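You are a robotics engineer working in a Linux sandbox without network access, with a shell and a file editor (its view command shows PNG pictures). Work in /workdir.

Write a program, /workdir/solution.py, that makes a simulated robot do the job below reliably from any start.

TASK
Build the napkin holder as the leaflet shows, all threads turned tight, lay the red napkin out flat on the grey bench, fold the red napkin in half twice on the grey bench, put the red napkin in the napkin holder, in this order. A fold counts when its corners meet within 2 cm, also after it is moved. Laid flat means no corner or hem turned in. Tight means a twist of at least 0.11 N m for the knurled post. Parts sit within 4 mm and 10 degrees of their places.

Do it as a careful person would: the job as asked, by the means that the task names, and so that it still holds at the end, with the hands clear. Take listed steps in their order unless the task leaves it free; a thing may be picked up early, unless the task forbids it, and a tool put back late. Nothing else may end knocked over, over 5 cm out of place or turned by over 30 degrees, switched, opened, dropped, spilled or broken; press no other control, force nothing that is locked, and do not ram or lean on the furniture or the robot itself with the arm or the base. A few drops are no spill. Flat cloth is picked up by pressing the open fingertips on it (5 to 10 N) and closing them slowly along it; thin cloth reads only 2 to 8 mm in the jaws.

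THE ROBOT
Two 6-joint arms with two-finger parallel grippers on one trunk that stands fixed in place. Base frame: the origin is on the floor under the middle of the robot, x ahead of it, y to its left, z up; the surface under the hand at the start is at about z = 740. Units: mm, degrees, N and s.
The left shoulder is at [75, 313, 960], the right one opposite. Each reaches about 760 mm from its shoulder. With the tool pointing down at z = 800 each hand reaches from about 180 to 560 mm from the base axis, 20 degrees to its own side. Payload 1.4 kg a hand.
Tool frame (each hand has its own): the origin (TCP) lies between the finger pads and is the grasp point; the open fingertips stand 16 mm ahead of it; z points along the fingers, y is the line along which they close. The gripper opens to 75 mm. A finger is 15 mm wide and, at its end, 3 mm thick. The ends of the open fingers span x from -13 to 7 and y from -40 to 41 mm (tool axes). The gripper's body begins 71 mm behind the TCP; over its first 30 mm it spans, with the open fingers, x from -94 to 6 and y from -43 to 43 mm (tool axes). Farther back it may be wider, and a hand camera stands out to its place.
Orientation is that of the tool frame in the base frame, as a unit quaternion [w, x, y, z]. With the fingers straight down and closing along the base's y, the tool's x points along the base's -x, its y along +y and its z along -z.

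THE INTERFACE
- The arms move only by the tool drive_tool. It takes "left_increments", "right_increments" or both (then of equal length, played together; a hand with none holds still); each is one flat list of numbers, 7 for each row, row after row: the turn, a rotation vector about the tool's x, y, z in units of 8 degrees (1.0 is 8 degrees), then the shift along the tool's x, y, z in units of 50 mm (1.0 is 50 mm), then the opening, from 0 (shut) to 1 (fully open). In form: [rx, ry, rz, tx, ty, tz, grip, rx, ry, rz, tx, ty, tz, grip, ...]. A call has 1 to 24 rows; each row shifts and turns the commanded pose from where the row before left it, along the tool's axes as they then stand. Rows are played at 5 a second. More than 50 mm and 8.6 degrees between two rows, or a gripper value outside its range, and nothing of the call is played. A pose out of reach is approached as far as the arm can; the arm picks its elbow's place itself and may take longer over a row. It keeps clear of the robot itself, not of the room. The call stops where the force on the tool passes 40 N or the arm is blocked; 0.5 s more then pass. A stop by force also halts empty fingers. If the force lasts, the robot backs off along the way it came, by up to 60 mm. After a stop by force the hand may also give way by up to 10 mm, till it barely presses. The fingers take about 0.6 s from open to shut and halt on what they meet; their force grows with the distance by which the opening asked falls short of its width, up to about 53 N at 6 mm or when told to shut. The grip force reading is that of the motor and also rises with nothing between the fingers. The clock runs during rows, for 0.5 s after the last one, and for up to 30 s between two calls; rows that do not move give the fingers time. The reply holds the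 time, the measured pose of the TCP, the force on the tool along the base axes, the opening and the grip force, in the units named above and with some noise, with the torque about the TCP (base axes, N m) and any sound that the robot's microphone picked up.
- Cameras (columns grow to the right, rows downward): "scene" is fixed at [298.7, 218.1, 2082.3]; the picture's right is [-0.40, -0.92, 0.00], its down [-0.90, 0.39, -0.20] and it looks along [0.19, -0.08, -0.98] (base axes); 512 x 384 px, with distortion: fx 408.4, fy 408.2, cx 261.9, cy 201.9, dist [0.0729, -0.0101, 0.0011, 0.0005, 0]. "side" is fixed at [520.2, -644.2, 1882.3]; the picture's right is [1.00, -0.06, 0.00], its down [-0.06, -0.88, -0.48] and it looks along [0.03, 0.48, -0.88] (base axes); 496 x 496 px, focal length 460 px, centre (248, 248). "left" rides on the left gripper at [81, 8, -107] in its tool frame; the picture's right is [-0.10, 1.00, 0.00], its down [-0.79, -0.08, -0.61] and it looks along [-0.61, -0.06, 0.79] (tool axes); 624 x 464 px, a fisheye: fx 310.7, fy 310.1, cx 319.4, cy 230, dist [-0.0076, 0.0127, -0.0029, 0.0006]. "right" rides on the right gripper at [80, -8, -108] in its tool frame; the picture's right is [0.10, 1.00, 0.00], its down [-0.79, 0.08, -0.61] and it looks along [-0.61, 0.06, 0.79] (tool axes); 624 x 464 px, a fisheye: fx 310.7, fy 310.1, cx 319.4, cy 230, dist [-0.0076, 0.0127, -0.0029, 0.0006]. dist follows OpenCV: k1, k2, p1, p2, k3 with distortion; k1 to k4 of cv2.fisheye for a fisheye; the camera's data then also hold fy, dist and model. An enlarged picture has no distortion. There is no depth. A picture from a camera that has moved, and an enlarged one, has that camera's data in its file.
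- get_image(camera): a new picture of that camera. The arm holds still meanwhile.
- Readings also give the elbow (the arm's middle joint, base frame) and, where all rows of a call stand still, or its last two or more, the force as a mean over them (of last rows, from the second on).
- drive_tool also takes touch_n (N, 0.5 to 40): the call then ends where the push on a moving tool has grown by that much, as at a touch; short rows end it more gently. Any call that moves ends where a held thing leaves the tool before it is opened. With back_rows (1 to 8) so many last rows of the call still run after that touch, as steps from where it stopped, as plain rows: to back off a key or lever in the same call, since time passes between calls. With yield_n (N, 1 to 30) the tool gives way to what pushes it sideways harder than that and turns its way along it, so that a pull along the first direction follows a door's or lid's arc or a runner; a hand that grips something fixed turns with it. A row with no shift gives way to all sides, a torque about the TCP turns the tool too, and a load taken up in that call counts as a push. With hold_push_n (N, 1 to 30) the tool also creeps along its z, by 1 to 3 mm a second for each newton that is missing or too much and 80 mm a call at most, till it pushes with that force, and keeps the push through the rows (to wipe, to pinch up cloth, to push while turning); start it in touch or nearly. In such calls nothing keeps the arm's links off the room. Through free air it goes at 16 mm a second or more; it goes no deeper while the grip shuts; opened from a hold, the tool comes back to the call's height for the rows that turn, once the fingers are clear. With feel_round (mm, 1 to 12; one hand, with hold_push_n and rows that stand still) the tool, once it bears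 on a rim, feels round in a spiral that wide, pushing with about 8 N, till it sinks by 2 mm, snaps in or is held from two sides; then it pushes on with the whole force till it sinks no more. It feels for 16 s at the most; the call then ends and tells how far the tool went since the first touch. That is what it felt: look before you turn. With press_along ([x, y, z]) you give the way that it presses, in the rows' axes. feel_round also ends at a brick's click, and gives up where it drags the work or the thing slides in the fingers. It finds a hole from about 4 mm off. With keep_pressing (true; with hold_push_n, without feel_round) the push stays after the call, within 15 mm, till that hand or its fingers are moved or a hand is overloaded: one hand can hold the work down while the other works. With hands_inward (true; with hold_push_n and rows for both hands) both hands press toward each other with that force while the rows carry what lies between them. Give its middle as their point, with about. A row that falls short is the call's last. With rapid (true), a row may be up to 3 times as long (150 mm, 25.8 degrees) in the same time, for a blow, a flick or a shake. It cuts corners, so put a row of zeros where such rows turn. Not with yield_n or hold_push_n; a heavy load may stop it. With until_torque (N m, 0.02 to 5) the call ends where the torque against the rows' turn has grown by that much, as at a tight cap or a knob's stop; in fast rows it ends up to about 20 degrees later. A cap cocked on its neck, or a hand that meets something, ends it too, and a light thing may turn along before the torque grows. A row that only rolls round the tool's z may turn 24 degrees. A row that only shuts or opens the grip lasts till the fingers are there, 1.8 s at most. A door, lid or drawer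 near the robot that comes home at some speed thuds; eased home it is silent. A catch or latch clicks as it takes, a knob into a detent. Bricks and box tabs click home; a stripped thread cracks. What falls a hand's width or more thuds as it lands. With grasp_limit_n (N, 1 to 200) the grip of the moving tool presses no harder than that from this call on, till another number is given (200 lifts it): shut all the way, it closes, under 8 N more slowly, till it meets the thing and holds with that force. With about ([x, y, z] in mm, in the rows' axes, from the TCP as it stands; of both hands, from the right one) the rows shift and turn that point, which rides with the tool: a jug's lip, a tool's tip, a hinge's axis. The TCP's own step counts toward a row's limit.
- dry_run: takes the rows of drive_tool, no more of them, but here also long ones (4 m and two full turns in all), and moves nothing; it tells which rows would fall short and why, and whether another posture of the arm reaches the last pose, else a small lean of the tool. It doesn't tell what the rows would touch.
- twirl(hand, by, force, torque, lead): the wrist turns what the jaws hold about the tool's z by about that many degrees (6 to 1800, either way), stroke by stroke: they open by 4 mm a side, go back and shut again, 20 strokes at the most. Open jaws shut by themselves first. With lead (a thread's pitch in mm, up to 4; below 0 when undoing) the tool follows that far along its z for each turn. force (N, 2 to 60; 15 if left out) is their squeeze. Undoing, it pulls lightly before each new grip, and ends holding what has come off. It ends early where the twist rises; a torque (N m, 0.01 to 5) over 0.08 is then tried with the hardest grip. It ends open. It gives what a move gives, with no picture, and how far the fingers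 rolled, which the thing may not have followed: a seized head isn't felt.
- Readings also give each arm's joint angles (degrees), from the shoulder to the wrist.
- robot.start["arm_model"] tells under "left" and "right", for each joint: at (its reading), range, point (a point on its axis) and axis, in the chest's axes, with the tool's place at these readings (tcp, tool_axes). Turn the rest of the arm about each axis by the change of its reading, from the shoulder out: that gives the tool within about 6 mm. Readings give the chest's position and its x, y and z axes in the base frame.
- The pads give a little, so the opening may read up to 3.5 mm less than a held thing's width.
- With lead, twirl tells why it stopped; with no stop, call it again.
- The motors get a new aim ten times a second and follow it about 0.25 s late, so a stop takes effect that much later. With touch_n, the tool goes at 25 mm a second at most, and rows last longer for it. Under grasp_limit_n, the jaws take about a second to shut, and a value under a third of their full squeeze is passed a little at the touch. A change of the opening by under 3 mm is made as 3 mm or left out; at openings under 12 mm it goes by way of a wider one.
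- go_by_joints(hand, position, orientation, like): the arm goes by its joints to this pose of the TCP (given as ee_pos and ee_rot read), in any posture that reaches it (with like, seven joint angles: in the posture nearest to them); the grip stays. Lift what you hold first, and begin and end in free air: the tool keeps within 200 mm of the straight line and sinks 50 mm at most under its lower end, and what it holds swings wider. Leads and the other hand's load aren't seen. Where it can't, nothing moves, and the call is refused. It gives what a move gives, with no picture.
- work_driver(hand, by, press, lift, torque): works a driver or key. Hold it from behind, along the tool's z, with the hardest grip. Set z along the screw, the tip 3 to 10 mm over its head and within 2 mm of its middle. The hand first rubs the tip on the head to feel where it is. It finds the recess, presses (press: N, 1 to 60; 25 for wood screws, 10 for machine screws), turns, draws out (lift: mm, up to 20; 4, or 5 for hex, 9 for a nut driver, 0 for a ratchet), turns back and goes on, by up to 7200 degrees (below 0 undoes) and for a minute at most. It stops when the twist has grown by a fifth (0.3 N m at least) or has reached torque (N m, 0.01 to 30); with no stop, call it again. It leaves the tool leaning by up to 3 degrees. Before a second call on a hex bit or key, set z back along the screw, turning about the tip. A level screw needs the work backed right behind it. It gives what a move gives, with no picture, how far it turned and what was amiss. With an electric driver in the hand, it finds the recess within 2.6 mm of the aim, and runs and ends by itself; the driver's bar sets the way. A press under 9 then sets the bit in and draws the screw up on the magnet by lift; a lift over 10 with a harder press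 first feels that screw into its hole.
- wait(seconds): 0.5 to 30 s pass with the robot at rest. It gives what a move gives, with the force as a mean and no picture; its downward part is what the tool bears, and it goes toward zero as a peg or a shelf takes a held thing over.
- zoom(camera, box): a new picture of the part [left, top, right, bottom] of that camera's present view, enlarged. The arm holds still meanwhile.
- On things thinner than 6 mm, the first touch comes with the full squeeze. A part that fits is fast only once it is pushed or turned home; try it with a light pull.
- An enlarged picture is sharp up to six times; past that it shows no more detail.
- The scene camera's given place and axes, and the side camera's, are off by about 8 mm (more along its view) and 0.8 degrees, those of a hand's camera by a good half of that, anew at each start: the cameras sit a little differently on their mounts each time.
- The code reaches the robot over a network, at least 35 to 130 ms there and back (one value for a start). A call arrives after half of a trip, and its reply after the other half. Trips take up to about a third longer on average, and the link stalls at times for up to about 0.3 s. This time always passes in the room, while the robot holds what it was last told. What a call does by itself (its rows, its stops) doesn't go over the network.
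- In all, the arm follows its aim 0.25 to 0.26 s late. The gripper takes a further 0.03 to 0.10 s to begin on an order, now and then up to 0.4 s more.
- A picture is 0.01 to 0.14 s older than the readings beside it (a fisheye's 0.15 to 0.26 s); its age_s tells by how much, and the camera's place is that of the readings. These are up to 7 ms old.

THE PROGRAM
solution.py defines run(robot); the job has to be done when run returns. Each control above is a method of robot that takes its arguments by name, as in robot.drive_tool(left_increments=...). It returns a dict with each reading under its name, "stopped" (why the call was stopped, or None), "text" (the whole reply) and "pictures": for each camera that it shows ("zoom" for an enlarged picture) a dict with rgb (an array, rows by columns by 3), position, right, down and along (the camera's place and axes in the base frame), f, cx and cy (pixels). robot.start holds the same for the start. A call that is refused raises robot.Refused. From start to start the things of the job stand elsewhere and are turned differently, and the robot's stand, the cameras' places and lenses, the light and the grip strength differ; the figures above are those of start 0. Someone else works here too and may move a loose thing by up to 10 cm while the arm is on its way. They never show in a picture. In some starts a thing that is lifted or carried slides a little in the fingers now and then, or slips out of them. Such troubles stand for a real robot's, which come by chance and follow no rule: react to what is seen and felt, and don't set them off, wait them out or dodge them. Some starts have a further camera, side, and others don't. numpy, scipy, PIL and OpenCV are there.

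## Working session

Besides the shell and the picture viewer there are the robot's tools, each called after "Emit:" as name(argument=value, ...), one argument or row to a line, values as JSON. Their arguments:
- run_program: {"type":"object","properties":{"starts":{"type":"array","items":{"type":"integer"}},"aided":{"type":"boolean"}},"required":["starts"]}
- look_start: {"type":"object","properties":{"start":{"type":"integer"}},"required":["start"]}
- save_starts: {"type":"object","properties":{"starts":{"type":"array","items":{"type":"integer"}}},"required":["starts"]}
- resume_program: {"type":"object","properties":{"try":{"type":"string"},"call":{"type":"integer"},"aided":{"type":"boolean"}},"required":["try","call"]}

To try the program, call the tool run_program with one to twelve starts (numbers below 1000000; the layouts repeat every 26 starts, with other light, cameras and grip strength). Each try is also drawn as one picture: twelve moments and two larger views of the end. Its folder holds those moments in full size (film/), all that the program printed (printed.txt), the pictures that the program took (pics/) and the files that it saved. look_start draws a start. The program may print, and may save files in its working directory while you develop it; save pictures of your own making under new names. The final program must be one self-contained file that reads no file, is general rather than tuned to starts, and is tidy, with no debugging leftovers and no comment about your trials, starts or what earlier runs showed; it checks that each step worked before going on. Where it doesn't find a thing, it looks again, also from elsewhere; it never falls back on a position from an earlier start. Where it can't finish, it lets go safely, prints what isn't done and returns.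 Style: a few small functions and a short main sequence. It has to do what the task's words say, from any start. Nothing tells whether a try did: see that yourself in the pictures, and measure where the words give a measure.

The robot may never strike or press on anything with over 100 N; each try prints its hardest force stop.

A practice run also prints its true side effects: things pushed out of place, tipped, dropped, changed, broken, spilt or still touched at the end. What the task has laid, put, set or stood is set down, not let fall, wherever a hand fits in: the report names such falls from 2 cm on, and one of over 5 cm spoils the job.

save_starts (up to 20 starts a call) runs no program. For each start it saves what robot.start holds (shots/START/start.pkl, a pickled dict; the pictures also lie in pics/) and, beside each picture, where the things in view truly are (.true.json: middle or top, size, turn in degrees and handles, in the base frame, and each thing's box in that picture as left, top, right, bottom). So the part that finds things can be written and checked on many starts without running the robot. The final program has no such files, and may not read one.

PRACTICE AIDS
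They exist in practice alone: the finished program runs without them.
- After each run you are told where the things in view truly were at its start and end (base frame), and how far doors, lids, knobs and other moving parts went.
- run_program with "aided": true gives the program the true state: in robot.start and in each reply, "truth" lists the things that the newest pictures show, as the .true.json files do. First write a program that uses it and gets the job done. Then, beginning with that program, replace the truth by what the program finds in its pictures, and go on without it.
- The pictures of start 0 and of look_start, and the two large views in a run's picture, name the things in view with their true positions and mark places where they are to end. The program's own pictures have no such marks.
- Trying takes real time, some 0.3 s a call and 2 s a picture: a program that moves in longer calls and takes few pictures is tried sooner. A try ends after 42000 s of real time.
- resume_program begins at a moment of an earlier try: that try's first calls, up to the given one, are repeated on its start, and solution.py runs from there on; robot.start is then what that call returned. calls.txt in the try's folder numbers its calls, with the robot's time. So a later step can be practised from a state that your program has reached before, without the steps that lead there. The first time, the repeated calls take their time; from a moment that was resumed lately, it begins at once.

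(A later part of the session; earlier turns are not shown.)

```bash
cd /workdir && grep -n "class Room" -A32 src/*.py | cut -c1-220; sed -n 1,30p src/a_geometry.py; grep -n "class Failed" -A22 src/*.py | cut -c1-200; grep -n "    def drive" -A40 src/b_robot.py; grep -n "def pushing" -A14 src/b_robot.py; grep -n "def catch_up" -A8 src/b_robot.py; grep -rn "PATIENCE\|Folds(" --include=*.py src tests dev | grep -v lib.py | cut -c1-200; cat tests/full0.py tests/smoke.py; cat build.py; ls dev/*wrink* dev/cd* dev/wr* 2>/dev/null
```

```text
src/c_plan.py:12:class Room:
src/c_plan.py-13-    """What is known of the bench and the things on it."""
src/c_plan.py-14-
src/c_plan.py-15-    def __init__(self, robot):
src/c_plan.py-16-        self.rig = Rig(robot)
src/c_plan.py-17-        self.bench = self.holder = self.board = None
src/c_plan.py-18-        self.parts, self.heap, self.clutter = [], [], []
src/c_plan.py-19-        self.mishaps, self.chance = 0, np.random.default_rng(0)
src/c_plan.py-20-
src/c_plan.py-21-    def whims(self, shape):
src/c_plan.py-22-        """Random additions to the scores of plans, so that after mishaps other plans get their turn."""
src/c_plan.py-23-        return self.chance.normal(0, min(self.mishaps, 4), shape)
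src/c_plan.py-24-
src/c_plan.py-25-    def fixtures(self):
src/c_plan.py-26-        """The bench, and walls that may stand beside and behind it."""
src/c_plan.py-27-        x, y = BENCH_SIZE / 2
src/c_plan.py-28-        return [Block(self.bench @ shift(z=-200), (x, y, 200)), Block(self.bench @ shift(y=y + 215), (2000, 200, 2000)),
src/c_plan.py-29-                Block(self.bench @ shift(x=x + 200), (200, 2000, 2000))]
src/c_plan.py-30-
src/c_plan.py-31-    def obstacles(self, without=()):
src/c_plan.py-32-        blocks = self.fixtures() + self.heap + self.clutter
src/c_plan.py-33-        if self.holder is not None:
src/c_plan.py-34-            blocks += [Block(self.holder, (HOLDER_HALF, HOLDER_HALF, HOLDER_TOP)), Block(self.board, (*BOARD_HALF, BOARD_TOP))]
src/c_plan.py-35-            blocks += [capsule(*carry(self.board, [(x, y, 5), (x, y, 24)]), 8) for x in (-35, 35) for y in (-22, 140)]
src/c_plan.py-36-            blocks += [capsule(*carry(self.holder, [(x, y, 5), (x, y, SOCKET_TOP - 6)]), 7)
src/c_plan.py-37-                       for x in (-SOCKET_X, SOCKET_X) for y in (-SOCKET_Y, SOCKET_Y)]
src/c_plan.py-38-            blocks += [Block(self.holder @ shift(y=SLOT_Y), (39, 6, SLOT_TOP)), Block(self.board @ shift(y=-128), (24, 7, 22))]
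src/c_plan.py-39-            blocks += [Block(self.holder @ shift(x, STUD_Y), (0, 0, STUD_TOP - 3), 3) for x in (-STUD_X, STUD_X)]
src/c_plan.py-40-            blocks += [Block(self.board @ shift(x, -75), (2, 2, 18), 3) for x in (-41, 41)]
src/c_plan.py-41-        for part in self.parts:
src/c_plan.py-42-            if part not in without and part.pose is not None:
src/c_plan.py-43-                blocks += part.blocks()
src/c_plan.py-44-        return blocks
"""Build the napkin holder, spread the red napkin, fold it twice and lay it in the holder."""
import collections
import contextlib
import functools
import itertools
import re

import cv2
import numpy as np
from scipy import ndimage
from scipy.optimize import least_squares
from scipy.spatial.transform import Rotation

# ---------------------------------------------------------------- geometry
# Poses are 4 x 4 matrices in the base frame; lengths are in mm, angles in degrees.

BENCH_Z = 740.0
X, Y, Z = np.eye(3)
DOWN = np.diag([-1.0, 1.0, -1.0, 1.0])


class Failed(Exception):
    """A step did not work."""


class Mishap(Failed):
    """A step went amiss, and may be tried again."""


def require(good, otherwise):
src/a_geometry.py:22:class Failed(Exception):
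src/a_geometry.py-23-    """A step did not work."""
src/a_geometry.py-24-
src/a_geometry.py-25-
src/a_geometry.py-26-class Mishap(Failed):
src/a_geometry.py-27-    """A step went amiss, and may be tried again."""
src/a_geometry.py-28-
src/a_geometry.py-29-
src/a_geometry.py-30-def require(good, otherwise):
src/a_geometry.py-31-    if not good:
src/a_geometry.py-32-        raise Mishap(otherwise)
src/a_geometry.py-33-
src/a_geometry.py-34-
src/a_geometry.py-35-def expect(good, otherwise):
src/a_geometry.py-36-    if not good:
src/a_geometry.py-37-        raise Failed(otherwise)
src/a_geometry.py-38-
src/a_geometry.py-39-
src/a_geometry.py-40-def unit(v):
src/a_geometry.py-41-    v = np.asarray(v, float)
src/a_geometry.py-42-    return v / np.maximum(np.linalg.norm(v, axis=-1, keepdims=True), 1e-9)
src/a_geometry.py-43-
src/a_geometry.py-44-
160:    def drive(self, paths, **options):
161-        """Play (pose, opening) pairs for one or both hands; returns why they were cut short, if they were."""
162-        count = max(len(path) for path in paths.values())
163-        paths = {hand: [(hand.aim, None)] + path + path[-1:] * (count - len(path)) for hand, path in paths.items()}
164-        longest = np.array([47.0, 8.1]) * (3 if options.get("rapid") else 1)
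165-        cuts = np.max([[np.ceil(apart(a, b) / longest + 1e-6).max() for (a, _), (b, _) in zip(path, path[1:])] for path in paths.values()], 0)
166-        paths = {hand: [(blend(a, b, (i + 1) / n), opening) for (a, _), (b, opening), n in zip(path, path[1:], cuts) for i in range(int(n))]
167-                 for hand, path in paths.items()}
168-        for first in range(0, int(cuts.sum()), 24):
169-            commands = {hand: hand.commands([tool for tool, _ in path[first:first + 24]]) for hand, path in paths.items()}
170-            openings = {hand: [opening for _, opening in path[first:first + 24]] for hand, path in paths.items()}
171-            reply = self.update(self.robot.drive_tool(**{hand.name + "_increments": increments(commands[hand], openings[hand]) for hand in paths}, **options))
172-            for hand in paths:
173-                hand.command, hand.opening = hand.command_after(commands[hand], reply), openings[hand][-1]
174-            if reply["stopped"] or "hand out of reach" in reply["text"]:
175-                return reply["stopped"] or "out of reach"
176-        return None
177-
178-    def settle(self, goals, within=1.0, tries=5):
179-        """Correct the aims till the hands rest at their goals."""
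180-        for _ in range(tries):
181-            off = {hand: goal for hand, goal in goals.items()
182-                   if np.any(np.array(apart(hand.pose, goal)) > [within, 0.5 * within])}
183-            if not off:
184-                break
185-            self.drive({hand: [(p, hand.opening) for p in hand.line(hand.corrected(goal))] for hand, goal in off.items()})
186-
187-    def picture(self, camera):
188-        return View(self.robot.get_image(camera=camera)["pictures"][camera])
189-
190-    def overview(self):
191-        view = self.picture("scene")
192-        view.pose = self.scene_pose
193-        return view
194-
195-    def zoom(self, view, points, least=80):
196-        """An enlarged picture of the part of a view that holds the points."""
197-        pixels = np.clip(view.project(points), 0, view.size)
198-        half = np.maximum(np.ptp(pixels, axis=0) / 2 + 6, least / 2 * view.size / view.size.max())
199-        half = np.minimum(half, view.size / 2)
200-        middle = np.clip((pixels.min(0) + pixels.max(0)) / 2, half, view.size - half)
121:    def pushing(self, tool, force, point=(0, 0, 0)):
122-        """The aim that makes the soft joints bear on something at this pose with a force at a point of the tool."""
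123-        q = self.joints(tool) + self.offsets
124-        ways = [carry(forward(self.side, q + 0.01 * e) - forward(self.side, q), point) for e in np.eye(6)]
125-        torques = np.array(ways) @ force / np.radians(0.01) / 1000
126-        return moved(forward(self.side, q + torques / JOINT_STIFFNESS), self.base)
127-
128-    def picture(self):
129-        return self.mounted(self.rig.picture(self.name))
130-
131-    def mounted(self, view):
132-        view.hand, view.tool, view.width = self, self.pose, self.width
133-        view.pose = view.tool @ self.mount
134-        return view
135-
95:    def catch_up(self, leeway=(28, 6)):
96-        """In free air, take the measured pose for the commanded one, if they are farther apart than soft joints explain."""
97-        if np.any(np.array(apart(self.command, self.read)) > leeway):
98-            self.command = self.read.copy()
99-
100-    def follow(self, poses, opening=None, **options):
101-        opening = self.opening if opening is None else opening
102-        return self.rig.drive({self: [(p, opening) for p in poses]}, **options)
103-
src/i_napkin.py:260:PATIENCE = 5000.0  # s of the robot's time, after which the napkin is not spread anew
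src/i_napkin.py:293:        expect(room.rig.reply["time"] < PATIENCE, "it has taken too long")
src/i_napkin.py:376:            folds = Folds(spread(room, folds), fold_once(room))
src/i_napkin.py:380:            expect(room.rig.reply["time"] < PATIENCE, failure)
dev/lib_old.py:3001:PATIENCE = 5000.0  # s of the robot's time, after which the napkin is not spread anew
dev/lib_old.py:3034:        expect(room.rig.reply["time"] < PATIENCE, "it has taken too long")
dev/lib_old.py:3117:            folds = Folds(spread(room, folds), fold_once(room))
dev/lib_old.py:3121:            expect(room.rig.reply["time"] < PATIENCE, failure)
class Stop(BaseException): pass
_hot = [_tm.time()]; story = []; count = [0]; cur = {}
def hot(robot):
    stops = open('/workdir/stop').read().split() if _os.path.exists('/workdir/stop') else []
    if str(start_no()) in stops or 'all' in stops or _tm.time() - robot.t0 > CAP: raise Stop()
    if _os.path.exists('/workdir/hot.py') and _os.path.getmtime('/workdir/hot.py') != _hot[0]:
        _hot[0] = _os.path.getmtime('/workdir/hot.py'); exec(compile(open('/workdir/hot.py').read(), 'hot.py', 'exec'), globals()); print('[hot]'); return True
_zoom = Rig.zoom
def _zoom2(s, *a, **k):
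    s.last_zoom = _zoom(s, *a, **k); return s.last_zoom
Rig.zoom = _zoom2
def tell(s):
    story.append(s); print('STORY', s); open('story.txt', 'w').write(' '.join(story) + f' | {(_tm.time() - cur["t0"]) / 60:.0f}min\n')
_survey = survey
def survey(room):
    _survey(room); robot = room.rig.robot; cur['room'] = room
    d = [(at(p) - t['centre'])[:2] for n, p in (('napkin holder', room.holder), ('rail board', room.board)) for t in robot.truth if t['name'] == n and 'centre' in t]
    room.off = np.r_[np.mean(d, 0), 0] if d else np.zeros(3); checkpoint(room, 'surveyed'); clock(room, 'surveyed')
_run = run
@guard
def run(robot):
    cur['t0'] = robot.t0
    try: hot(robot); _run(robot)
    except Stop: tell('STOPPED')
    finally: tell('END'); say(open('story.txt').read())
def survey(room): cur['room'] = room
def build_holder(room): pass
_Room = Room
def Room(robot):
    globals()['Room'] = _Room; return surveyed(robot)
"""build.py [test.py]: concatenate src/*.py (+ dev tail + test) into solution.py; without tests the debug lines are left out"""
import sys,glob,re
src=''.join(open(f).read() for f in sorted(glob.glob('/workdir/src/*.py')))
stubs='\ndef _none(*a): pass\ntrace=watch_hang=watch_pinch=checkpoint=truth_of=truth_at=_none\n'
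open('/workdir/dev/lib.py','w').write(src+stubs)
if len(sys.argv)>1:
    src+=stubs+open('/workdir/dev/devtail.py').read()+'\n'+''.join(open(f).read()+'\n' for f in sys.argv[1:])
else:
    src=re.sub(r'(?m)^ +(print\("   |trace\(|checkpoint\(|watch_(hang|pinch)\().*\n','',src)
compile(src,'solution.py','exec')
open('/workdir/solution.py','w').write(src)
dev/cdata.py
```

```bash
cd /workdir && ls -t dev/*.py | head -8; cat dev/cdata.py | head -80; grep -h "scooped" runs/174_*/printed.txt | cut -c1-260 | head -50
```

```text
dev/cchk.py
dev/lib.py
dev/cscan.py
dev/cfeat.py
dev/cshow.py
dev/cdata.py
dev/cornerv.py
dev/plt.py
from vc import *
from reg import folds_of
import glob,io,contextlib,multiprocessing
cv2.setNumThreads(1)
def one(d):
    run=d.split('/')[-1]; out=[]; last=None
    if not os.path.exists(d+'/story.txt'): return out
    for n,k in re.findall(r'(\d+):\S+ ([eb])-?\d+',open(d+'/story.txt').read()):
        name='n%02d'%int(n); v=kept(run,name)
        if not hasattr(v,'ways') or not v.truth: continue
        tc=np.array(v.truth[0]['own_corners'])+v.off
        if last is not None and np.abs(tc-last).max()<1.5: continue
        last=tc; c=cl(run,name); f=folds_of(v.ways,v.own)
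        opened,mid,half=c.side(f.opened)
        with contextlib.redirect_stdout(io.StringIO()):
            if k=='e': e=f.gap(c)
            else:
                try: f.check_first(c); e=0
                except Failed: e=99
        if e>=32: continue
        for way in ([f.inward] if k=='e' else [square_to(opened),-square_to(opened)]):
            way,_,length=c.side(way); corner=mid+half*opened+length*way
            near=tc if k=='e' else tc[np.argsort(-(tc[:,:2]@way))[:2]]
            g=max(norm(a-b) for a,b in itertools.combinations(near,2))
            pts=corner-np.arange(-10,70)[:,None,None]*opened-np.arange(-10,70)[:,None]*way
            rgb=np.dstack([c.read(c.plan.rgb[...,i],pts) for i in range(3)])
            out.append(dict(run=run,n=int(n),k=k,e=e,g=g,z=near[:,2].max()-v.level+2,rgb=rgb,depth=c.read(c.depth,pts),red=c.read(c.red,pts),miss=norm(c.outline-corner).min(),
               outline=(corner-c.outline)@np.c_[opened,way],
               b=(f.brim(c,opened,(length-25)*square_to(opened)@way),f.brim(c,way,(half-25)*square_to(way)@opened)),tc=np.c_[(corner-near[:,:2])@np.c_[opened,way],near[:,2]]))
    return out
if __name__=='__main__':
    ds=[d for r in (156,159,167,168,170,174) for d in sorted(glob.glob(f'/workdir/runs/{r}_start*'))]
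    with multiprocessing.Pool(2) as p: D=sum(p.map(one,ds,1),[])
    pickle.dump(D,open('/workdir/cache/corners.pk','wb')); print(len(D),sum(d['k']=='b' for d in D),sum(d['g']>20.5 for d in D))
```

```bash
cd /workdir && ls runs/174_* | head -30 | tr '\n' ' '; echo; grep -h "scooped" runs/174_*/*.txt | cut -c1-260 | head -44; cat dev/cchk.py; grep -n "def folds_of" -A10 dev/reg.py; sed -n 60,94p src/b_robot.py
```

```text
runs/174_start234: calls.pkl calls.txt ck_1000.pkl ck_1002.pkl ck_1044.pkl ck_1048.pkl ck_105.pkl ck_1079.pkl ck_1083.pkl ck_1091.pkl ck_1095.pkl ck_1097.pkl ck_1146.pkl ck_1169.pkl ck_1173.pkl ck_1181.pkl ck_1185.pkl ck_119.pkl ck_1217.pkl ck_1250.pkl ck_1253.pkl ck_1279.pkl ck_1283.pkl ck_1314.pkl ck_1353.pkl ck_1390.pkl ck_1429.pkl ck_213.pkl ck_227.pkl 
   scooped stopped in row 5 (left hand): the force on the tool passed i [2.0, 2.6] [(array([ 7.7, -0.8,  4.8]), array([-3., -0.,  8.])), (array([ 2. , -2.1,  0.9]), array([-1., -1.,  5.]))]
   scooped None [2.3, 2.0] [(array([ 6.2, -2. ,  0.9]), array([ 1., -2.,  3.])), (array([ 7.5, -5.2,  2.1]), array([-2.,  0.,  6.]))]
   scooped None [2.3, 6.4] [(array([ 7.1, -2.9,  1. ]), array([-0., -1.,  4.])), (array([ 7.9, -2.6,  3.7]), array([-1., -0.,  4.]))]
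   scooped None [2.6, 2.6] [(array([ 6.8, -2.2,  1.3]), array([-1.,  0.,  4.])), (array([10.4, -1.9,  2.8]), array([-2., -0.,  6.]))]
   scooped None [2.3, 2.9] [(array([ 6.2, -1.4,  0.9]), array([-0.,  0.,  5.])), (array([11.6, -4.2,  3.6]), array([-0., -0.,  4.]))]
   scooped None [2.3, 2.3] [(array([ 9.2, -0.5,  6.3]), array([-3.,  1.,  7.])), (array([-3.1, -5. ,  0.5]), array([-4., -2.,  8.]))]
   scooped None [3.6, 2.3] [(array([7.7, 2.6, 1.5]), array([-1.,  0.,  5.])), (array([-1.5, -0.4,  0.8]), array([-2.,  0.,  5.]))]
   scooped None [3.9, 2.6] [(array([7.1, 1.1, 1.5]), array([-1.,  0.,  5.])), (array([3.5, 0. , 1. ]), array([-1., -0.,  3.]))]
   scooped None [2.6, 2.1] [(array([5.7, 1.7, 1.1]), array([-1., -0.,  5.])), (array([ 6.6, -2.1,  1.7]), array([ 0., -1.,  4.]))]
   scooped None [2.6, 3.4] [(array([11.5,  1.8,  3.9]), array([-0., -1.,  5.])), (array([ 6. , -2.2,  1.2]), array([-1., -0.,  3.]))]
   scooped None [2.6, 4.5] [(array([ 9.4, -2.8,  4.6]), array([-0., -0.,  4.])), (array([-0.3, -2.3,  0.8]), array([-3., -1.,  6.]))]
   scooped None [0.3, 2.2] [(array([5.3, 0.3, 0.4]), array([ 2., -2.,  4.])), (array([ 5.6, -2.6,  0.7]), array([ 0., -1.,  4.]))]
   scooped None [0.0, 2.2] [(array([ 4.3, -1. , -0.1]), array([-0.,  0.,  4.])), (array([ 6.9, -3.4,  0.6]), array([-0., -1.,  5.]))]
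   scooped None [0.0, 2.2] [(array([ 4.2,  3.3, -0.1]), array([-1.,  1.,  4.])), (array([ 4.7, -5.9,  0.4]), array([-1., -0.,  5.]))]
   scooped None [2.1, 2.2] [(array([ 6.7, -4.2,  0.6]), array([-0., -0.,  4.])), (array([11.7, -4.3,  6.6]), array([-0., -0.,  4.]))]
   scooped None [2.7, 11.1] [(array([ 4.7, -0.5,  2.1]), array([-1.,  0.,  3.])), (array([ 1.4, -3. ,  2.4]), array([-3., -1.,  7.]))]
   scooped None [3.5, 3.5] [(array([6.1, 0.7, 0.5]), array([-1.,  0.,  5.])), (array([ 5.3, -0.3,  1.4]), array([-0., -1.,  4.]))]
   scooped None [1.9, 2.7] [(array([13.7, -2.5,  4.9]), array([ 2., -3.,  6.])), (array([ 8.7, -3.2,  2.1]), array([ 2., -1.,  4.]))]
   scooped None [3.2, 1.9] [(array([9.7, 3.2, 0.8]), array([-1.,  1.,  3.])), (array([11.5,  0.3,  3.5]), array([ 0., -0.,  4.]))]
   scooped stopped in row 5 (left hand): the force on the tool passed i [11.0, 2.4] [(array([-16.9,   2.7,   3.7]), array([-1.,  0.,  2.])), (array([7.7, 3.4, 9.1]), array([0., 1., 0.]))]
   scooped stopped in row 4 (left hand): the force on the tool passed i [3.8, 2.2] [(array([3.9, 3.8, 0.6]), array([-2.,  0.,  4.])), (array([ 3.5, -3.8,  1.7]), array([-1., -1.,  4.]))]
   scooped None [4.8, 2.5] [(array([8.8, 0.3, 0.7]), array([-1., -1.,  4.])), (array([ 4.6, -2.3,  1.2]), array([-0., -0.,  3.]))]
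   scooped None [3.0, 2.0] [(array([8.4, 2.7, 1.4]), array([ 3., -5.,  2.])), (array([11.5, -1.4,  2.7]), array([ 1., -2.,  4.]))]
   scooped None [5.8, 3.2] [(array([9.1, 1.1, 1. ]), array([-1., -0.,  4.])), (array([10.8, -2.6,  0.7]), array([-0., -0.,  3.]))]
   scooped None [5.8, 2.5] [(array([9.7, 2.8, 1.3]), array([-2.,  1.,  4.])), (array([ 7.8, -3.9,  0.6]), array([ 0., -0.,  3.]))]
   scooped None [1.9, 4.0] [(array([2.1, 2.1, 1.5]), array([-1.,  1.,  2.])), (array([7.5, 0.8, 5.5]), array([-2., -0.,  6.]))]
   scooped None [1.5, 3.4] [(array([ 7.2, -1.9,  1.5]), array([-1.,  1.,  5.])), (array([ 4.8, -2.9,  1.4]), array([-0.,  1.,  5.]))]
   scooped None [1.7, 1.3] [(array([6.1, 0.2, 1.3]), array([ 0., -1.,  4.])), (array([12.8, -0.5,  4.9]), array([-1.,  0.,  6.]))]
   scooped stopped in row 5 (left hand): the force on the tool passed i [1.7, 2.3] [(array([-0.3,  6.3,  5. ]), array([-0., -0.,  4.])), (array([6.8, 1.8, 0.5]), array([-2.,  0.,  8.]))]
   scooped None [4.0, 2.0] [(array([8.3, 0.4, 0.2]), array([-1., -0.,  5.])), (array([ 7.8, -0.6,  2.7]), array([ 1., -1.,  2.]))]
   scooped None [1.7, 3.1] [(array([12.2,  2.9,  4. ]), array([-2.,  2.,  5.])), (array([ 7.9, -3.3,  2.1]), array([-1., -1.,  3.]))]
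   scooped stopped in row 4 (right hand): the force on the tool passed  [2.5, 1.8] [(array([4.7, 7.6, 3.2]), array([-0., -0.,  4.])), (array([ 2.7, -1.7,  0.2]), array([-4., -0.,  8.]))]
   scooped None [5.8, 3.6] [(array([ 0.6, -2. , -2.8]), array([-1.,  1.,  5.])), (array([ 2.8, -6. ,  0.2]), array([ 0., -0.,  2.]))]
   scooped None [3.6, 0.0] [(array([ 7.5, -3.3,  2. ]), array([ 1., -1.,  4.])), (array([-12.9,  -3.1,  -5.9]), array([ 0., -0.,  1.]))]
   scooped stopped in row 5 (left hand): the force on the tool passed i [1.8, 2.1] [(array([ 5.2, -5.2,  9.7]), array([-0.,  1.,  3.])), (array([-1.3, -1.3,  1.1]), array([ 1.,  0., -0.]))]
   scooped stopped in row 4 (right hand): the force on the tool passed  [1.8, 2.2] [(array([6.6, 2.4, 5.3]), array([ 1., -0.,  2.])), (array([ 3.6, -2.1,  1.5]), array([-0.,  0.,  3.]))]
   scooped stopped in row 5 (left hand): the force on the tool passed i [2.0, 2.7] [(array([ 7.8, -2.9,  3.9]), array([-1., -1.,  4.])), (array([2. , 0.4, 1.6]), array([-1.,  0.,  4.]))]
   scooped None [1.5, 3.6] [(array([6.1, 4.5, 0.1]), array([-3.,  2.,  6.])), (array([ 5.7, -2.1,  1. ]), array([-0., -0.,  3.]))]
   scooped None [2.2, 0.0] [(array([13.7, -3.7,  4.6]), array([ 0., -1.,  4.])), (array([ 3.1, -3.8,  0.4]), array([ 0., -0.,  3.]))]
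   scooped None [1.8, 0.0] [(array([6. , 0.9, 0.7]), array([-0., -1.,  5.])), (array([ 5.6, -5.1, -0.3]), array([ 2., -2.,  2.]))]
   scooped None [1.8, 0.0] [(array([ 6.3, -0.2,  1. ]), array([-1.,  0.,  5.])), (array([ 6.8, -5.1,  0.1]), array([ 3., -2.,  2.]))]
   scooped stopped in row 4 (left hand): the force on the tool passed i [9.4, 2.1] [(array([-8. ,  1.6,  2. ]), array([ 0., -0.,  1.])), (array([4. , 3.8, 2.8]), array([0., 0., 0.]))]
   scooped stopped in row 4 (left hand): the force on the tool passed i [1.8, 2.1] [(array([ 5.8, -0.3, 10.4]), array([ 1., -0.,  1.])), (array([-0.8, -1.6,  2.7]), array([-0., -0., -0.]))]
   scooped None [3.8, 7.0] [(array([11.4,  1.9,  1.9]), array([-1., -0.,  4.])), (array([6. , 2.1, 3.5]), array([-1., -0.,  7.]))]
from cshow import *
import types
np.set_printoptions(precision=1,suppress=True,linewidth=200)
for d in D:
    c=types.SimpleNamespace(read=lambda im,p:np.float32(im),depth=d['depth'],red=d['red'],plan=types.SimpleNamespace(rgb=d['rgb'])); d['w']=Cloth.wrinkles(c,np.zeros(2),np.eye(2))
for k in 'be':
    S=[d for d in D if d['k']==k and d['e']<20]
    print(k,np.percentile([d['w'] for d in S if d['g']<18],(50,70,80,85,90,95,98)))
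    print(' '.join(f"{d['run'][9:]}/{d['n']}:g{d['g']:.0f},w{d['w']:.1f}" for d in S if d['g']>19.5 and (k=='e' or np.hypot(*d['b'])<13.9)))
    print('good',' '.join(f"{d['run'][9:]}/{d['n']}:{d['w']:.1f}" for d in S if d['g']<18 and d['w']>7.2))
15:def folds_of(ways,own):
16-    f=object.__new__(Folds); f.inward,f.opened=ways; ws=[f.opened,square_to(f.opened),-f.opened,-square_to(f.opened)]
17-    f.brim=lambda c,w,a=0.: c.margin(w,a)-own[np.argmax(np.array(ws)@w)]
18-    return f
19-if __name__=='__main__':
20-  for run,name,g,ways,own in sorted(pickle.load(open('/workdir/cache/sq2.pk','rb')),key=lambda d:d[2]):
21-    c=cl(run,name); f=folds_of(ways,own)
22-    with contextlib.redirect_stdout(io.StringIO()) as o: e=f.gap(c)
23-    if e<32: print(run[:3],run[9:],name,'true %3.0f e %2.0f'%(g,e),'ord %.2f %.2f sq %.2f'%(order(c),order(c,1.5,27),square(c)),re.sub(r'[.\n]| +(?= )','',o.getvalue()[9:]))
    def line(self, goal, step=45.0, start=None):
        """Poses along the straight way to the goal."""
        start = self.aim if start is None else start
        length, angle = apart(start, goal)
        count = int(max(1, np.ceil(length / step), np.ceil(angle / 7.5)))
        return [blend(start, goal, (i + 1) / count) for i in range(count)]

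    def arc(self, goal, start=None):
        """Poses along the way on which all joints turn evenly."""
        start = self.aim if start is None else start
        q0, q1 = self.joints(start), self.joints(goal)
        count = max(2, int(np.abs(q1 - q0).max() / 7))
        while True:
            path = [moved(forward(self.side, q + self.offsets), self.base) for q in np.linspace(q0, q1, count + 1)]
            steps = np.array([apart(a, b) for a, b in zip(path, path[1:])]).max(0) / [45, 7.5]
            if steps.max() <= 1:
                return path[1:]
            count = max(count + 1, int(count * steps.max()))

    def commands(self, tools):
        """The commanded pose as it stands, and as it has to be for each of some true poses."""
        require(self.slack(tools).min() > -8, f"the {self.name} hand cannot reach {at(tools[-1]).round()}")
        return [self.command, *self.motors(np.array(tools))]

    def command_after(self, commands, reply):
        """Where a call leaves the commanded pose: after a stop, at the measured one; after a row that fell short, as far on as the rows got."""
        short = re.search(r"(\w+) hand out of reach.*?\(row (\d+):.*?short by ([\d.]+) mm and ([\d.]+) deg", reply["text"])
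        if reply["stopped"] or not short and "hand out of reach" in reply["text"]:
            return self.read.copy()
        if not short:
            return commands[-1]
        before, goal = commands[int(short[2]) - 1:][:2]
        lack, step = np.array([(float(short[3]), float(short[4])), apart(before, goal)]) * (1, 3)
        return blend(goal, before, min(1.0, lack @ step / (step @ step + 1e-6)) * (short[1] == self.name))
```

```bash
cd /workdir && ./py - <<'EOF'
from sub import sub
sub('a_geometry.py','import re\n\nimport cv2','import re\nimport time\n\nimport cv2')
sub('c_plan.py','''        self.mishaps, self.chance = 0, np.random.default_rng(0)
''','''        self.mishaps, self.chance = 0, np.random.default_rng(0)
        self.deadline = time.monotonic() + PATIENCE
''')
sub('c_plan.py','''class Room:
''','''PATIENCE = 6600.0  # s of real time, after which no further step is begun


class Room:
''')
sub('f_assemble.py','''            amiss = False
            result = step()
            if result:
                return result
        except Mishap as mishap:
''','''            amiss = False
            expect(time.monotonic() < room.deadline, "it has taken too long")
            result = step()
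            if result:
                return result
        except (Mishap, ValueError, IndexError, cv2.error) as mishap:
''')
sub('f_assemble.py','''and return that; after a mishap, recover first."""''','''and return that; after a mishap, or a picture that makes no sense, recover first."""''')
sub('i_napkin.py','''PATIENCE = 5000.0  # s of the robot's time, after which the napkin is not spread anew


''','')
sub('i_napkin.py','''        expect(room.rig.reply["time"] < PATIENCE, "it has taken too long")
''','')
sub('i_napkin.py','''    for _ in range(20):
        try:
            folds = Folds(spread(room, folds), fold_once(room))
''','''    for attempt in range(20):
        try:
            folds = Folds(spread(room, folds), fold_once(room), min(attempt, 5))
''')
sub('i_napkin.py','''expect(room.rig.reply["time"] < PATIENCE, failure)''','''expect(time.monotonic() < room.deadline, failure)''')
sub('i_napkin.py','''    def __init__(self, flat, fold):
        self.flat, self.first, self.opened = flat, fold.start[:2, 0], fold.start[:2, 0]
''','''    def __init__(self, flat, fold, leeway):
        self.flat, self.first, self.opened, self.leeway = flat, fold.start[:2, 0], fold.start[:2, 0], leeway
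''')
sub('i_napkin.py','''    def check_first(self, cloth):
''','''    def corner(self, cloth, way):
        """At the end of the first fold's open edge that lies in a direction: how far lower layers stick out, and how wrinkled the cloth is."""
        (opened, middle, half), (way, _, length) = cloth.side(self.opened), cloth.side(way)
        brims = self.brim(cloth, opened, (length - 25) * square_to(opened) @ way), self.brim(cloth, way, (half - 25) * square_to(way) @ opened)
        return np.hypot(*brims), cloth.wrinkles(middle + half * opened + length * way, (opened, way))

    def check_first(self, cloth):
        corners = np.array([self.corner(cloth, sign * square_to(self.opened)) for sign in (1, -1)])
''')
sub('i_napkin.py','''and max(self.brim(cloth, self.opened, aside) for aside in (150, -150)) < MEETING - 2,''','''and np.all(corners < (15 + self.leeway, 7.6 + self.leeway / 2)),''')
sub('i_napkin.py''' 60 * min(1, 1 - cloth.order())]''',''' 60 * min(1, 1 - cloth.order()),
                 MEETING * self.corner(cloth, inward)[1] / (6.1 + self.leeway / 3)]''')
sub('i_napkin.py','''    except (Failed, robot.Refused) as failure:''','''    except Exception as failure:''')
sub('h_handling.py','''        push = 2 * self.start[:3, 0] - 4 * Z
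        rows = {hand: [(hand.pushing(moved(tool(hand, *step, floors[hand]), lags[hand]), push, FINGERTIPS), step[1]) for step in self.bite] for hand in paths}
        stop = rig.drive(rows)
        if stop:
            rig.drive({hand: rows[hand][-4:] for hand in paths})
''','''        for steps, push in ((self.bite, 2 * self.start[:3, 0] - 4 * Z), (self.bite[2:], self.start[:3, 0] - 2 * Z)):
            if not rig.drive({hand: [(hand.pushing(moved(tool(hand, *step, floors[hand]), lags[hand]), push, FINGERTIPS), step[1]) for step in steps] for hand in paths}):
                break
''')
sub('h_handling.py','''"   scooped", stop and stop[:60], ''','''"   scooped", len(steps), ''')
EOF
sed -i 's/f=object.__new__(Folds); /f=object.__new__(Folds); f.leeway=0; /' dev/reg.py
python3 build.py
cat > dev/cchk2.py <<'EOF'
from cshow import *
import types
for d in D:
    c=types.SimpleNamespace(read=lambda im,p:np.float32(im),depth=d['depth'],red=d['red'],plan=types.SimpleNamespace(rgb=d['rgb'])); d['w']=Cloth.wrinkles(c,np.zeros(2),np.eye(2))
S=[d for d in D if d['k']=='b' and d['e']<20]
for hb,hw in((13,7.2),(14,7.2),(14,7.6),(15,7.6),(16,8.1),(17,8.6),(14,99),(15,99),(16,99),(18,99)):
    r=lambda d:np.hypot(*d['b'])>=hb or d['w']>=hw
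    print(hb,hw,'good rej',sum(r(d) for d in S if d['g']<18),'/',sum(d['g']<18 for d in S),'runs',len({d['run'] for d in S if d['g']<18 and r(d)}),'/',len({d['run'] for d in S}),'bad acc',sum(not r(d) for d in S if d['g']>20),'/',sum(d['g']>20 for d in S))
print([(d['run'][9:],d['n'],round(d['g']),np.round(d['b']).tolist(),round(d['w'],1)) for d in S if d['g']>20 or np.hypot(*d['b'])>13])
EOF
(time ./py dev/cchk2.py) 2>&1 | tail -18 & (timeout 80 ./py dev/labsmoke.py 54 tests/hooks.py tests/full0.py tests/smoke.py 2>&1 | tail -12 | cut -c1-200); wait; sed -n 1,16p src/c_plan.py
```

```text
13 7.2 good rej 16 / 287 runs 12 / 53 bad acc 6 / 25
14 7.2 good rej 10 / 287 runs 7 / 53 bad acc 10 / 25
14 7.6 good rej 9 / 287 runs 7 / 53 bad acc 12 / 25
15 7.6 good rej 7 / 287 runs 5 / 53 bad acc 15 / 25
16 8.1 good rej 7 / 287 runs 5 / 53 bad acc 18 / 25
17 8.6 good rej 5 / 287 runs 4 / 53 bad acc 21 / 25
14 99 good rej 2 / 287 runs 2 / 53 bad acc 14 / 25
15 99 good rej 0 / 287 runs 0 / 53 bad acc 17 / 25
16 99 good rej 0 / 287 runs 0 / 53 bad acc 19 / 25
18 99 good rej 0 / 287 runs 0 / 53 bad acc 24 / 25
[('107', 24, 18, [4.0, 13.0], np.float32(6.4)), ('158', 23, 21, [13.0, 0.0], np.float32(7.1)), ('159', 14, 17, [13.0, 6.0], np.float32(2.2)), ('184', 14, 22, [14.0, 2.0], np.float32(5.2)), ('184', 14, 30, [10.0, 10.0], np.float32(5.6)), ('185', 11, 21, [15.0, 6.0], np.float32(8.4)), ('55', 25, 19, [16.0, -1.0], np.float32(3.3)), ('80', 11, 22, [14.0, 3.0], np.float32(2.6)), ('61', 33, 15, [13.0, -1.0], np.float32(4.9)), ('68', 26, 19, [16.0, 4.0], np.float32(3.2)), ('71', 9, 13, [13.0, 5.0], np.float32(2.5)), ('62', 14, 24, [16.0, 8.0], np.float32(3.4)), ('62', 14, 21, [16.0, 1.0], np.float32(3.3)), ('62', 15, 24, [16.0, 7.0], np.float32(4.7)), ('62', 15, 20, [16.0, -0.0], np.float32(4.5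)), ('75', 19, 17, [12.0, 6.0], np.float32(3.0)), ('75', 20, 17, [12.0, 7.0], np.float32(3.5)), ('97', 25, 19, [19.0, 4.0], np.float32(4.6)), ('97', 26, 18, [17.0, 4.0], np.float32(6.3)), ('98', 41, 17, [14.0, -0.0], np.float32(4.5)), ('236', 7, 13, [12.0, 4.0], np.float32(3.0)), ('241', 14, 20, [13.0, 3.0], np.float32(3.3)), ('241', 14, 24, [13.0, -1.0], np.float32(4.8)), ('241', 15, 20, [13.0, 3.0], np.float32(4.1)), ('241', 15, 24, [14.0, -3.0], np.float32(5.9)), ('246', 19, 33, [-2.0, -0.0], np.float32(7.8)), ('246', 20, 37, [4.0, 1.0], np.float32(7.4)), ('246', 21, 37, [4.0, 1.0], np.float32(8.5)), ('246', 22, 42, [7.0, 6.0], np.float32(7.5)), ('249', 30, 21, [7.0, 14.0], np.float32(7.4)), ('249', 30, 21, [15.0, -3.0], np.float32(6.3)), ('249', 31, 22, [3.0, 17.0], np.float32(8.1)), ('249', 31, 31, [18.0, 1.0], np.float32(6.2)), ('250', 6, 22, [-0.0, 0.0], np.float32(5.3)), ('250', 7, 28, [10.0, 1.0], np.float32(6.0)), ('250', 8, 27, [10.0, 1.0], np.float32(6.0)), ('250', 9, 26, [10.0, 1.0], np.float32(6.4)), ('256', 35, 23, [1.0, -0.0], np.float32(5.1))]

real	0m2.239s
user	0m1.502s
sys	0m0.153s
1:99 FLAT0 2:99 F 3:(5,8) b1,0,-0 w 4:(6,10) b3,14,1 T 5:(5,11) b4,13,1 F 6:<14> e11 drag [the holder is not where it w] 7:<14> e11 drag [the holder is not where it w] 8:<14> e11 drag [the holder is n

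1:99 FLAT0 2:99 F 3:(5,8) b1,0,-0 w 4:(6,10) b3,14,1 T 5:(5,11) b4,13,1 F 6:<14> e11 drag [the holder is not where it w] 7:<14> e11 drag [the holder is not where it w] 8:<14> e11 drag [the holder is n



# ---------------------------------------------------------------- the room, and ways through it

TRUNK = [Block(shift(0, 0, 822), (148, 420, 22), 21), Block(shift(0, 0, 1000), (0, 0, 600), 45)]
TRUNK += [Block(shift(60, y, 900), (0, 0, 80), 68) for y in (-300, 300)]
# Balls on the forearm, the wrist and the tool, which the robot keeps from those of its other arm.
GUARDS = [np.array([(215, 0, 45, 45)]), np.array([(72, 0, -82, 33), (70, 0, -52, 31), (4, 0, -10, 48)]),
          np.array([(-92, -33, -74, 12), (-92, 0, -74, 12), (-92, 33, -74, 12), (-2, 0, -15, 33), (-44, 0, -153, 33), (92, 0, -121, 10)])]


class Room:
    """What is known of the bench and the things on it."""

    def __init__(self, robot):
        self.rig = Rig(robot)
  File "<stdin>", line 56
    sub('i_napkin.py''' 60 * min(1, 1 - cloth.order())]''',''' 60 * min(1, 1 - cloth.order()),
                                                      ^
SyntaxError: closing parenthesis ']' does not match opening parenthesis '('
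```

```bash
cd /workdir && ./py - <<'EOF'
from sub import sub
sub('a_geometry.py','import re\n\nimport cv2','import re\nimport time\n\nimport cv2')
sub('c_plan.py','''        self.mishaps, self.chance = 0, np.random.default_rng(0)
''','''        self.mishaps, self.chance = 0, np.random.default_rng(0)
        self.deadline = time.monotonic() + PATIENCE
''')
sub('c_plan.py','''(92, 0, -121, 10)])]
''','''(92, 0, -121, 10)])]
PATIENCE = 6900.0  # s of real time, after which no further step is begun
''')
sub('f_assemble.py','''            amiss = False
            result = step()
            if result:
                return result
        except Mishap as mishap:
''','''            amiss = False
            expect(time.monotonic() < room.deadline, "it has taken too long")
            result = step()
            if result:
                return result
        except (Mishap, ValueError, IndexError, cv2.error) as mishap:
''')
sub('f_assemble.py','''and return that; after a mishap, recover first.''','''and return that; after a mishap, or a picture that makes no sense, recover first.''')
sub('i_napkin.py','''PATIENCE = 5000.0  # s of the robot's time, after which the napkin is not spread anew


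''','')
sub('i_napkin.py','''        expect(room.rig.reply["time"] < PATIENCE, "it has taken too long")
''','')
sub('i_napkin.py','''    for _ in range(20):
        try:
            folds = Folds(spread(room, folds), fold_once(room))
''','''    for attempt in range(20):
        try:
            folds = Folds(spread(room, folds), fold_once(room), min(attempt, 4))
''')
sub('i_napkin.py','''expect(room.rig.reply["time"] < PATIENCE, failure)''','''expect(time.monotonic() < room.deadline, failure)''')
sub('i_napkin.py','''    def __init__(self, flat, fold):
        self.flat, self.first, self.opened = flat, fold.start[:2, 0], fold.start[:2, 0]
''','''    def __init__(self, flat, fold, leeway):
        self.flat, self.first, self.opened, self.leeway = flat, fold.start[:2, 0], fold.start[:2, 0], leeway
''')
sub('i_napkin.py','''    def check_first(self, cloth):
''','''    def corner(self, cloth, way):
        """At the end of the first fold's open edge that lies in a direction: how far lower layers stick out, and how wrinkled the cloth is."""
        (opened, middle, half), (way, _, length) = cloth.side(self.opened), cloth.side(way)
        brims = self.brim(cloth, opened, (length - 25) * square_to(opened) @ way), self.brim(cloth, way, (half - 25) * square_to(way) @ opened)
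        return np.hypot(*brims), cloth.wrinkles(middle + half * opened + length * way, (opened, way))

    def check_first(self, cloth):
''')
sub('i_napkin.py',''' and max(self.brim(cloth, self.opened, aside) for aside in (150, -150)) < MEETING - 2,''','''
               and np.all(np.array([self.corner(cloth, sign * square_to(self.opened)) for sign in (1, -1)]) < (14 + self.leeway / 2, 7.2 + self.leeway / 2)),''')
sub('i_napkin.py',''' 60 * min(1, 1 - cloth.order())]
''',''' 60 * min(1, 1 - cloth.order())]
        if max(signs) < MEETING:
            signs.append(MEETING * min(1.1, self.corner(cloth, inward)[1] / (6.1 + self.leeway / 2)))
''')
sub('i_napkin.py','''    except (Failed, robot.Refused) as failure:''','''    except Exception as failure:''')
sub('h_handling.py','''        push = 2 * self.start[:3, 0] - 4 * Z
        rows = {hand: [(hand.pushing(moved(tool(hand, *step, floors[hand]), lags[hand]), push, FINGERTIPS), step[1]) for step in self.bite] for hand in paths}
        stop = rig.drive(rows)
        if stop:
            rig.drive({hand: rows[hand][-4:] for hand in paths})
''','''        for steps, push in ((self.bite, 2 * self.start[:3, 0] - 4 * Z), (self.bite[2:], self.start[:3, 0] - 2 * Z)):
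            if not rig.drive({hand: [(hand.pushing(moved(tool(hand, *step, floors[hand]), lags[hand]), push, FINGERTIPS), step[1]) for step in steps] for hand in paths}):
                break
''')
sub('h_handling.py','''"   scooped", stop and stop[:60], ''','''"   scooped", len(steps), ''')
EOF
python3 build.py
(timeout 60 ./py dev/labsmoke.py 54 tests/hooks.py tests/full0.py tests/smoke.py 2>&1 | tail -12 | cut -c1-260) &
(timeout 40 ./py - <<'EOF'
import ast,re,builtins,symtable
s=open('/workdir/solution.py').read(); t=ast.parse(s)
print(len(s.splitlines()),'lines'); print([w for w in ('trace','checkpoint','truth','watch_','open(','print("   ') if w in s])
for n in ast.walk(t):
    names=[n.name] if isinstance(n,(ast.FunctionDef,ast.ClassDef)) else [n.id] if isinstance(n,ast.Name) and isinstance(n.ctx,ast.Store) else []
    for x in names:
        if len(re.findall(r'\b'+x+r'\b',s))<2: print('unused',x)
top=symtable.symtable(s,'s','exec'); G={x.get_name() for x in top.get_symbols() if x.is_assigned() or x.is_imported() or x.is_namespace()}|set(dir(builtins))
def walk(tb):
    for x in tb.get_symbols():
        if x.is_global() and x.get_name() not in G: print('undefined',tb.get_name(),x.get_name())
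        if x.get_name()=='time' and not x.is_global() and tb is not top: print('shadow',tb.get_name())
    for c in tb.get_children(): walk(c)
walk(top)
print(re.findall(r'.*print\(.*',s)); print(re.findall(r'.*\bopen\(.*|.*trace.*',s))
EOF
); wait; python3 build.py; ls hot.py stop; grep -n "Refused" solution.py
```

```text
END | 0min

END | 0min

3159 lines
['truth', 'open(']
unused FINE_SEARCH
['            print(f"Trying again: {mishap}.")', '            print(f"Beginning again with the napkin: {failure}.")', '        print("Done: the folded napkin lies in the finished holder.")', '        print(f"Not done: {left} ({failure}).")']
[]
ls: cannot access 'hot.py': No such file or directory
ls: cannot access 'stop': No such file or directory
```

```bash
cd /workdir && grep -n "truth\|FINE_SEARCH" solution.py; cat dev/labsmoke.py | head -30; python3 build.py; (timeout 60 ./py dev/labsmoke.py 54 tests/hooks.py tests/full0.py tests/smoke.py 2>&1 | tail -30 | cut -c1-260); grep -n "def surveyed" -A14 dev/devtail.py tests/hooks.py
```

```text
774:    """The least gap between the two arms at a pose for each: in truth, and as the robot reckons it from its motors."""
899:WIDE_SEARCH, NEAR_SEARCH, FINE_SEARCH = (50, 35, 25, 18, 12, 8, 5, 3, 2), (16, 11, 8, 5, 3, 2), (6, 4, 3, 2)
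# labsmoke.py tests... : build with the fake feed, run, print the story, then build for real
import sys,os,subprocess,shutil
os.chdir('/workdir'); subprocess.run(['python3','build.py','tests/fakefeed.py',*sys.argv[2:]],check=True); src=open('solution.py').read()
subprocess.run(['python3','build.py',*sys.argv[2:]],check=True)
d=f'/tmp/000_start{sys.argv[1]}'; shutil.rmtree(d,ignore_errors=True); os.makedirs(d); os.chdir(d)
import types; m=types.ModuleType('sol'); sys.modules['sol']=m; exec(compile(src,'sol','exec'),m.__dict__)
f=object.__new__(m._fk.Fake); f.start=m._fk.shot(3); m.run(f); print(open('story.txt').read())
t=open('log.txt').read()
if 'Traceback' in t: print(t[t.index('Traceback'):][:1500])
END | 0min

END | 0min

dev/devtail.py:47:def surveyed(robot):
dev/devtail.py-48-    """dev: survey with cache per start number"""
dev/devtail.py-49-    path = f'/workdir/cache/{start_no()}.pkl'
dev/devtail.py-50-    room = Room(robot); rig = room.rig
dev/devtail.py-51-    if _os.path.exists(path):
dev/devtail.py-52-        d = _pk.load(open(path, 'rb'))
dev/devtail.py-53-        room.bench, room.holder, room.board, rig.scene_pose = d['room']
dev/devtail.py-54-        for h in rig.hands: h.offsets, h.base, h.mount = d[h.name]
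dev/devtail.py-55-        for h in rig.hands: h.follow(h.arc(rest_pose(h)) + [rest_pose(h)])
dev/devtail.py-56-    else:
dev/devtail.py-57-        survey(room)
dev/devtail.py-58-        _pk.dump({'room': (room.bench, room.holder, room.board, rig.scene_pose), **{h.name: (h.offsets, h.base, h.mount) for h in rig.hands}}, open(path, 'wb'))
dev/devtail.py-59-    robot.get_image(camera='scene')
dev/devtail.py-60-    t = [t for t in robot.truth if t['name'] == 'napkin holder' and 'centre' in t]
dev/devtail.py-61-    b = [t for t in robot.truth if t['name'] == 'rail board']
```

```bash
cd /workdir && cat /tmp/000_start54/log.txt | head; grep -n "\btime\b" tests/fakefeed.py tests/hooks.py dev/devtail.py | head
```

```text
Not done: building the holder, and laying out, folding and stowing the napkin ('Room' object has no attribute 'deadline').
STORY END
END | 0min

tests/hooks.py:32:        o['build_holder'](room); checkpoint(room, 'built'); clock(room, 'built'); tell(f'BUILT{(_tm.time() - cur["t0"]) / 60:.0f}')
tests/hooks.py:37:        tell(f'FLAT{(_tm.time() - cur["t0"]) / 60:.0f}'); return c
tests/hooks.py:39:        o['stow'](room, folds); tell(f'DONE{(_tm.time() - cur["t0"]) / 60:.0f}')
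dev/devtail.py:3:import pickle as _pk, time as _tm
dev/devtail.py:9:        s.f = open('calls.pkl', 'wb'); _pk.dump(('start', {}, robot.start), s.f); s.t0 = _tm.time()
dev/devtail.py:78:    print(f'{what}: sim {room.rig.reply["time"]:.0f} real {_tm.time() - room.rig.robot.t0:.0f} call {room.rig.robot.n}')
```

```bash
cd /workdir && echo "_Room.deadline = 1e18" >> tests/smoke.py && ./py - <<'EOF'
from sub import sub
import glob
for f in glob.glob('/workdir/src/*.py'):
    s=open(f).read()
    t=s.replace('WIDE_SEARCH, NEAR_SEARCH, FINE_SEARCH = (50, 35, 25, 18, 12, 8, 5, 3, 2), (16, 11, 8, 5, 3, 2), (6, 4, 3, 2)','WIDE_SEARCH, NEAR_SEARCH = (50, 35, 25, 18, 12, 8, 5, 3, 2), (16, 11, 8, 5, 3, 2)')
    if t!=s: open(f,'w').write(t)
sub('i_napkin.py','''        with contextlib.suppress(Failed):
            if hand.part:
                put_down(room, hand)
        with contextlib.suppress(Failed):
''','''        with contextlib.suppress(Exception):
            if hand.part:
                put_down(room, hand)
        with contextlib.suppress(Exception):
''')
EOF
(timeout 60 ./py dev/labsmoke.py 54 tests/hooks.py tests/full0.py tests/smoke.py 2>&1 | tail -30 | cut -c1-900); grep -v STORY /tmp/000_start54/log.txt | grep "Trying\|Not done\|Done\|signs\|Begin\|scooped" | cut -c1-150 | head -40; python3 build.py
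```

```text
   signs [ 11.   4. -11.  11.   3.   5.  11.   3.  13.]
Trying again: the holder is not where it was.
   signs [ 11.   4. -11.  11.   3.   5.  11.   3.  13.]
Trying again: the holder is not where it was.
   signs [ 11.   4. -11.  11.   3.   5.  11.   3.  13.]
Trying again: the holder is not where it was.
   signs [ 11.   4. -11.  11.   3.   5.  11.   3.  13.]
   scooped 7 [2.5, 2.5] [(array([-1.19,  4.62, -3.28]), array([0, 0, 0])), (array([ -1.88, -13.43, -11.98]), array([0, 0, 0]))]
   signs [  8.   8. -24.   9.   2.   6.  14.   5.  12.]
Trying again: the holder is not where it was.
   signs [  8.   8. -24.   9.   2.   6.  14.   5.  12.]
Trying again: the holder is not where it was.
   signs [  8.   8. -24.   9.   2.   6.  14.   5.  12.]
   scooped 7 [2.5, 2.5] [(array([-0.84,  7.81, -5.4 ]), array([0, 0, 0])), (array([-1.11, -8.73, -6.75]), array([0, 0, 0]))]
   signs [  8.   8. -24.   9.   2.   6.  14.   5.  12.]
Trying again: the holder is not where it was.
   signs [  8.   8. -24.   9.   2.   6.  14.   5.  12.]
Trying again: the holder is not where it was.
   signs [  8.   8. -24.   9.   2.   6.  14.   5.  12.]
   scooped 7 [2.5, 2.5] [(array([-0.84,  7.81, -5.4 ]), array([0, 0, 0])), (array([-1.11, -8.73, -6.75]), array([0, 0, 0]))]
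   signs [  8.   8. -24.   9.   2.   6.  14.   5.  12.]
Trying again: the holder is not where it was.
   signs [  8.   8. -24.   9.   2.   6.  14.   5.  12.]
Trying again: the holder is not where it was.
   signs [  8.   8. -24.   9.   2.   6.  14.   5.  12.]
```

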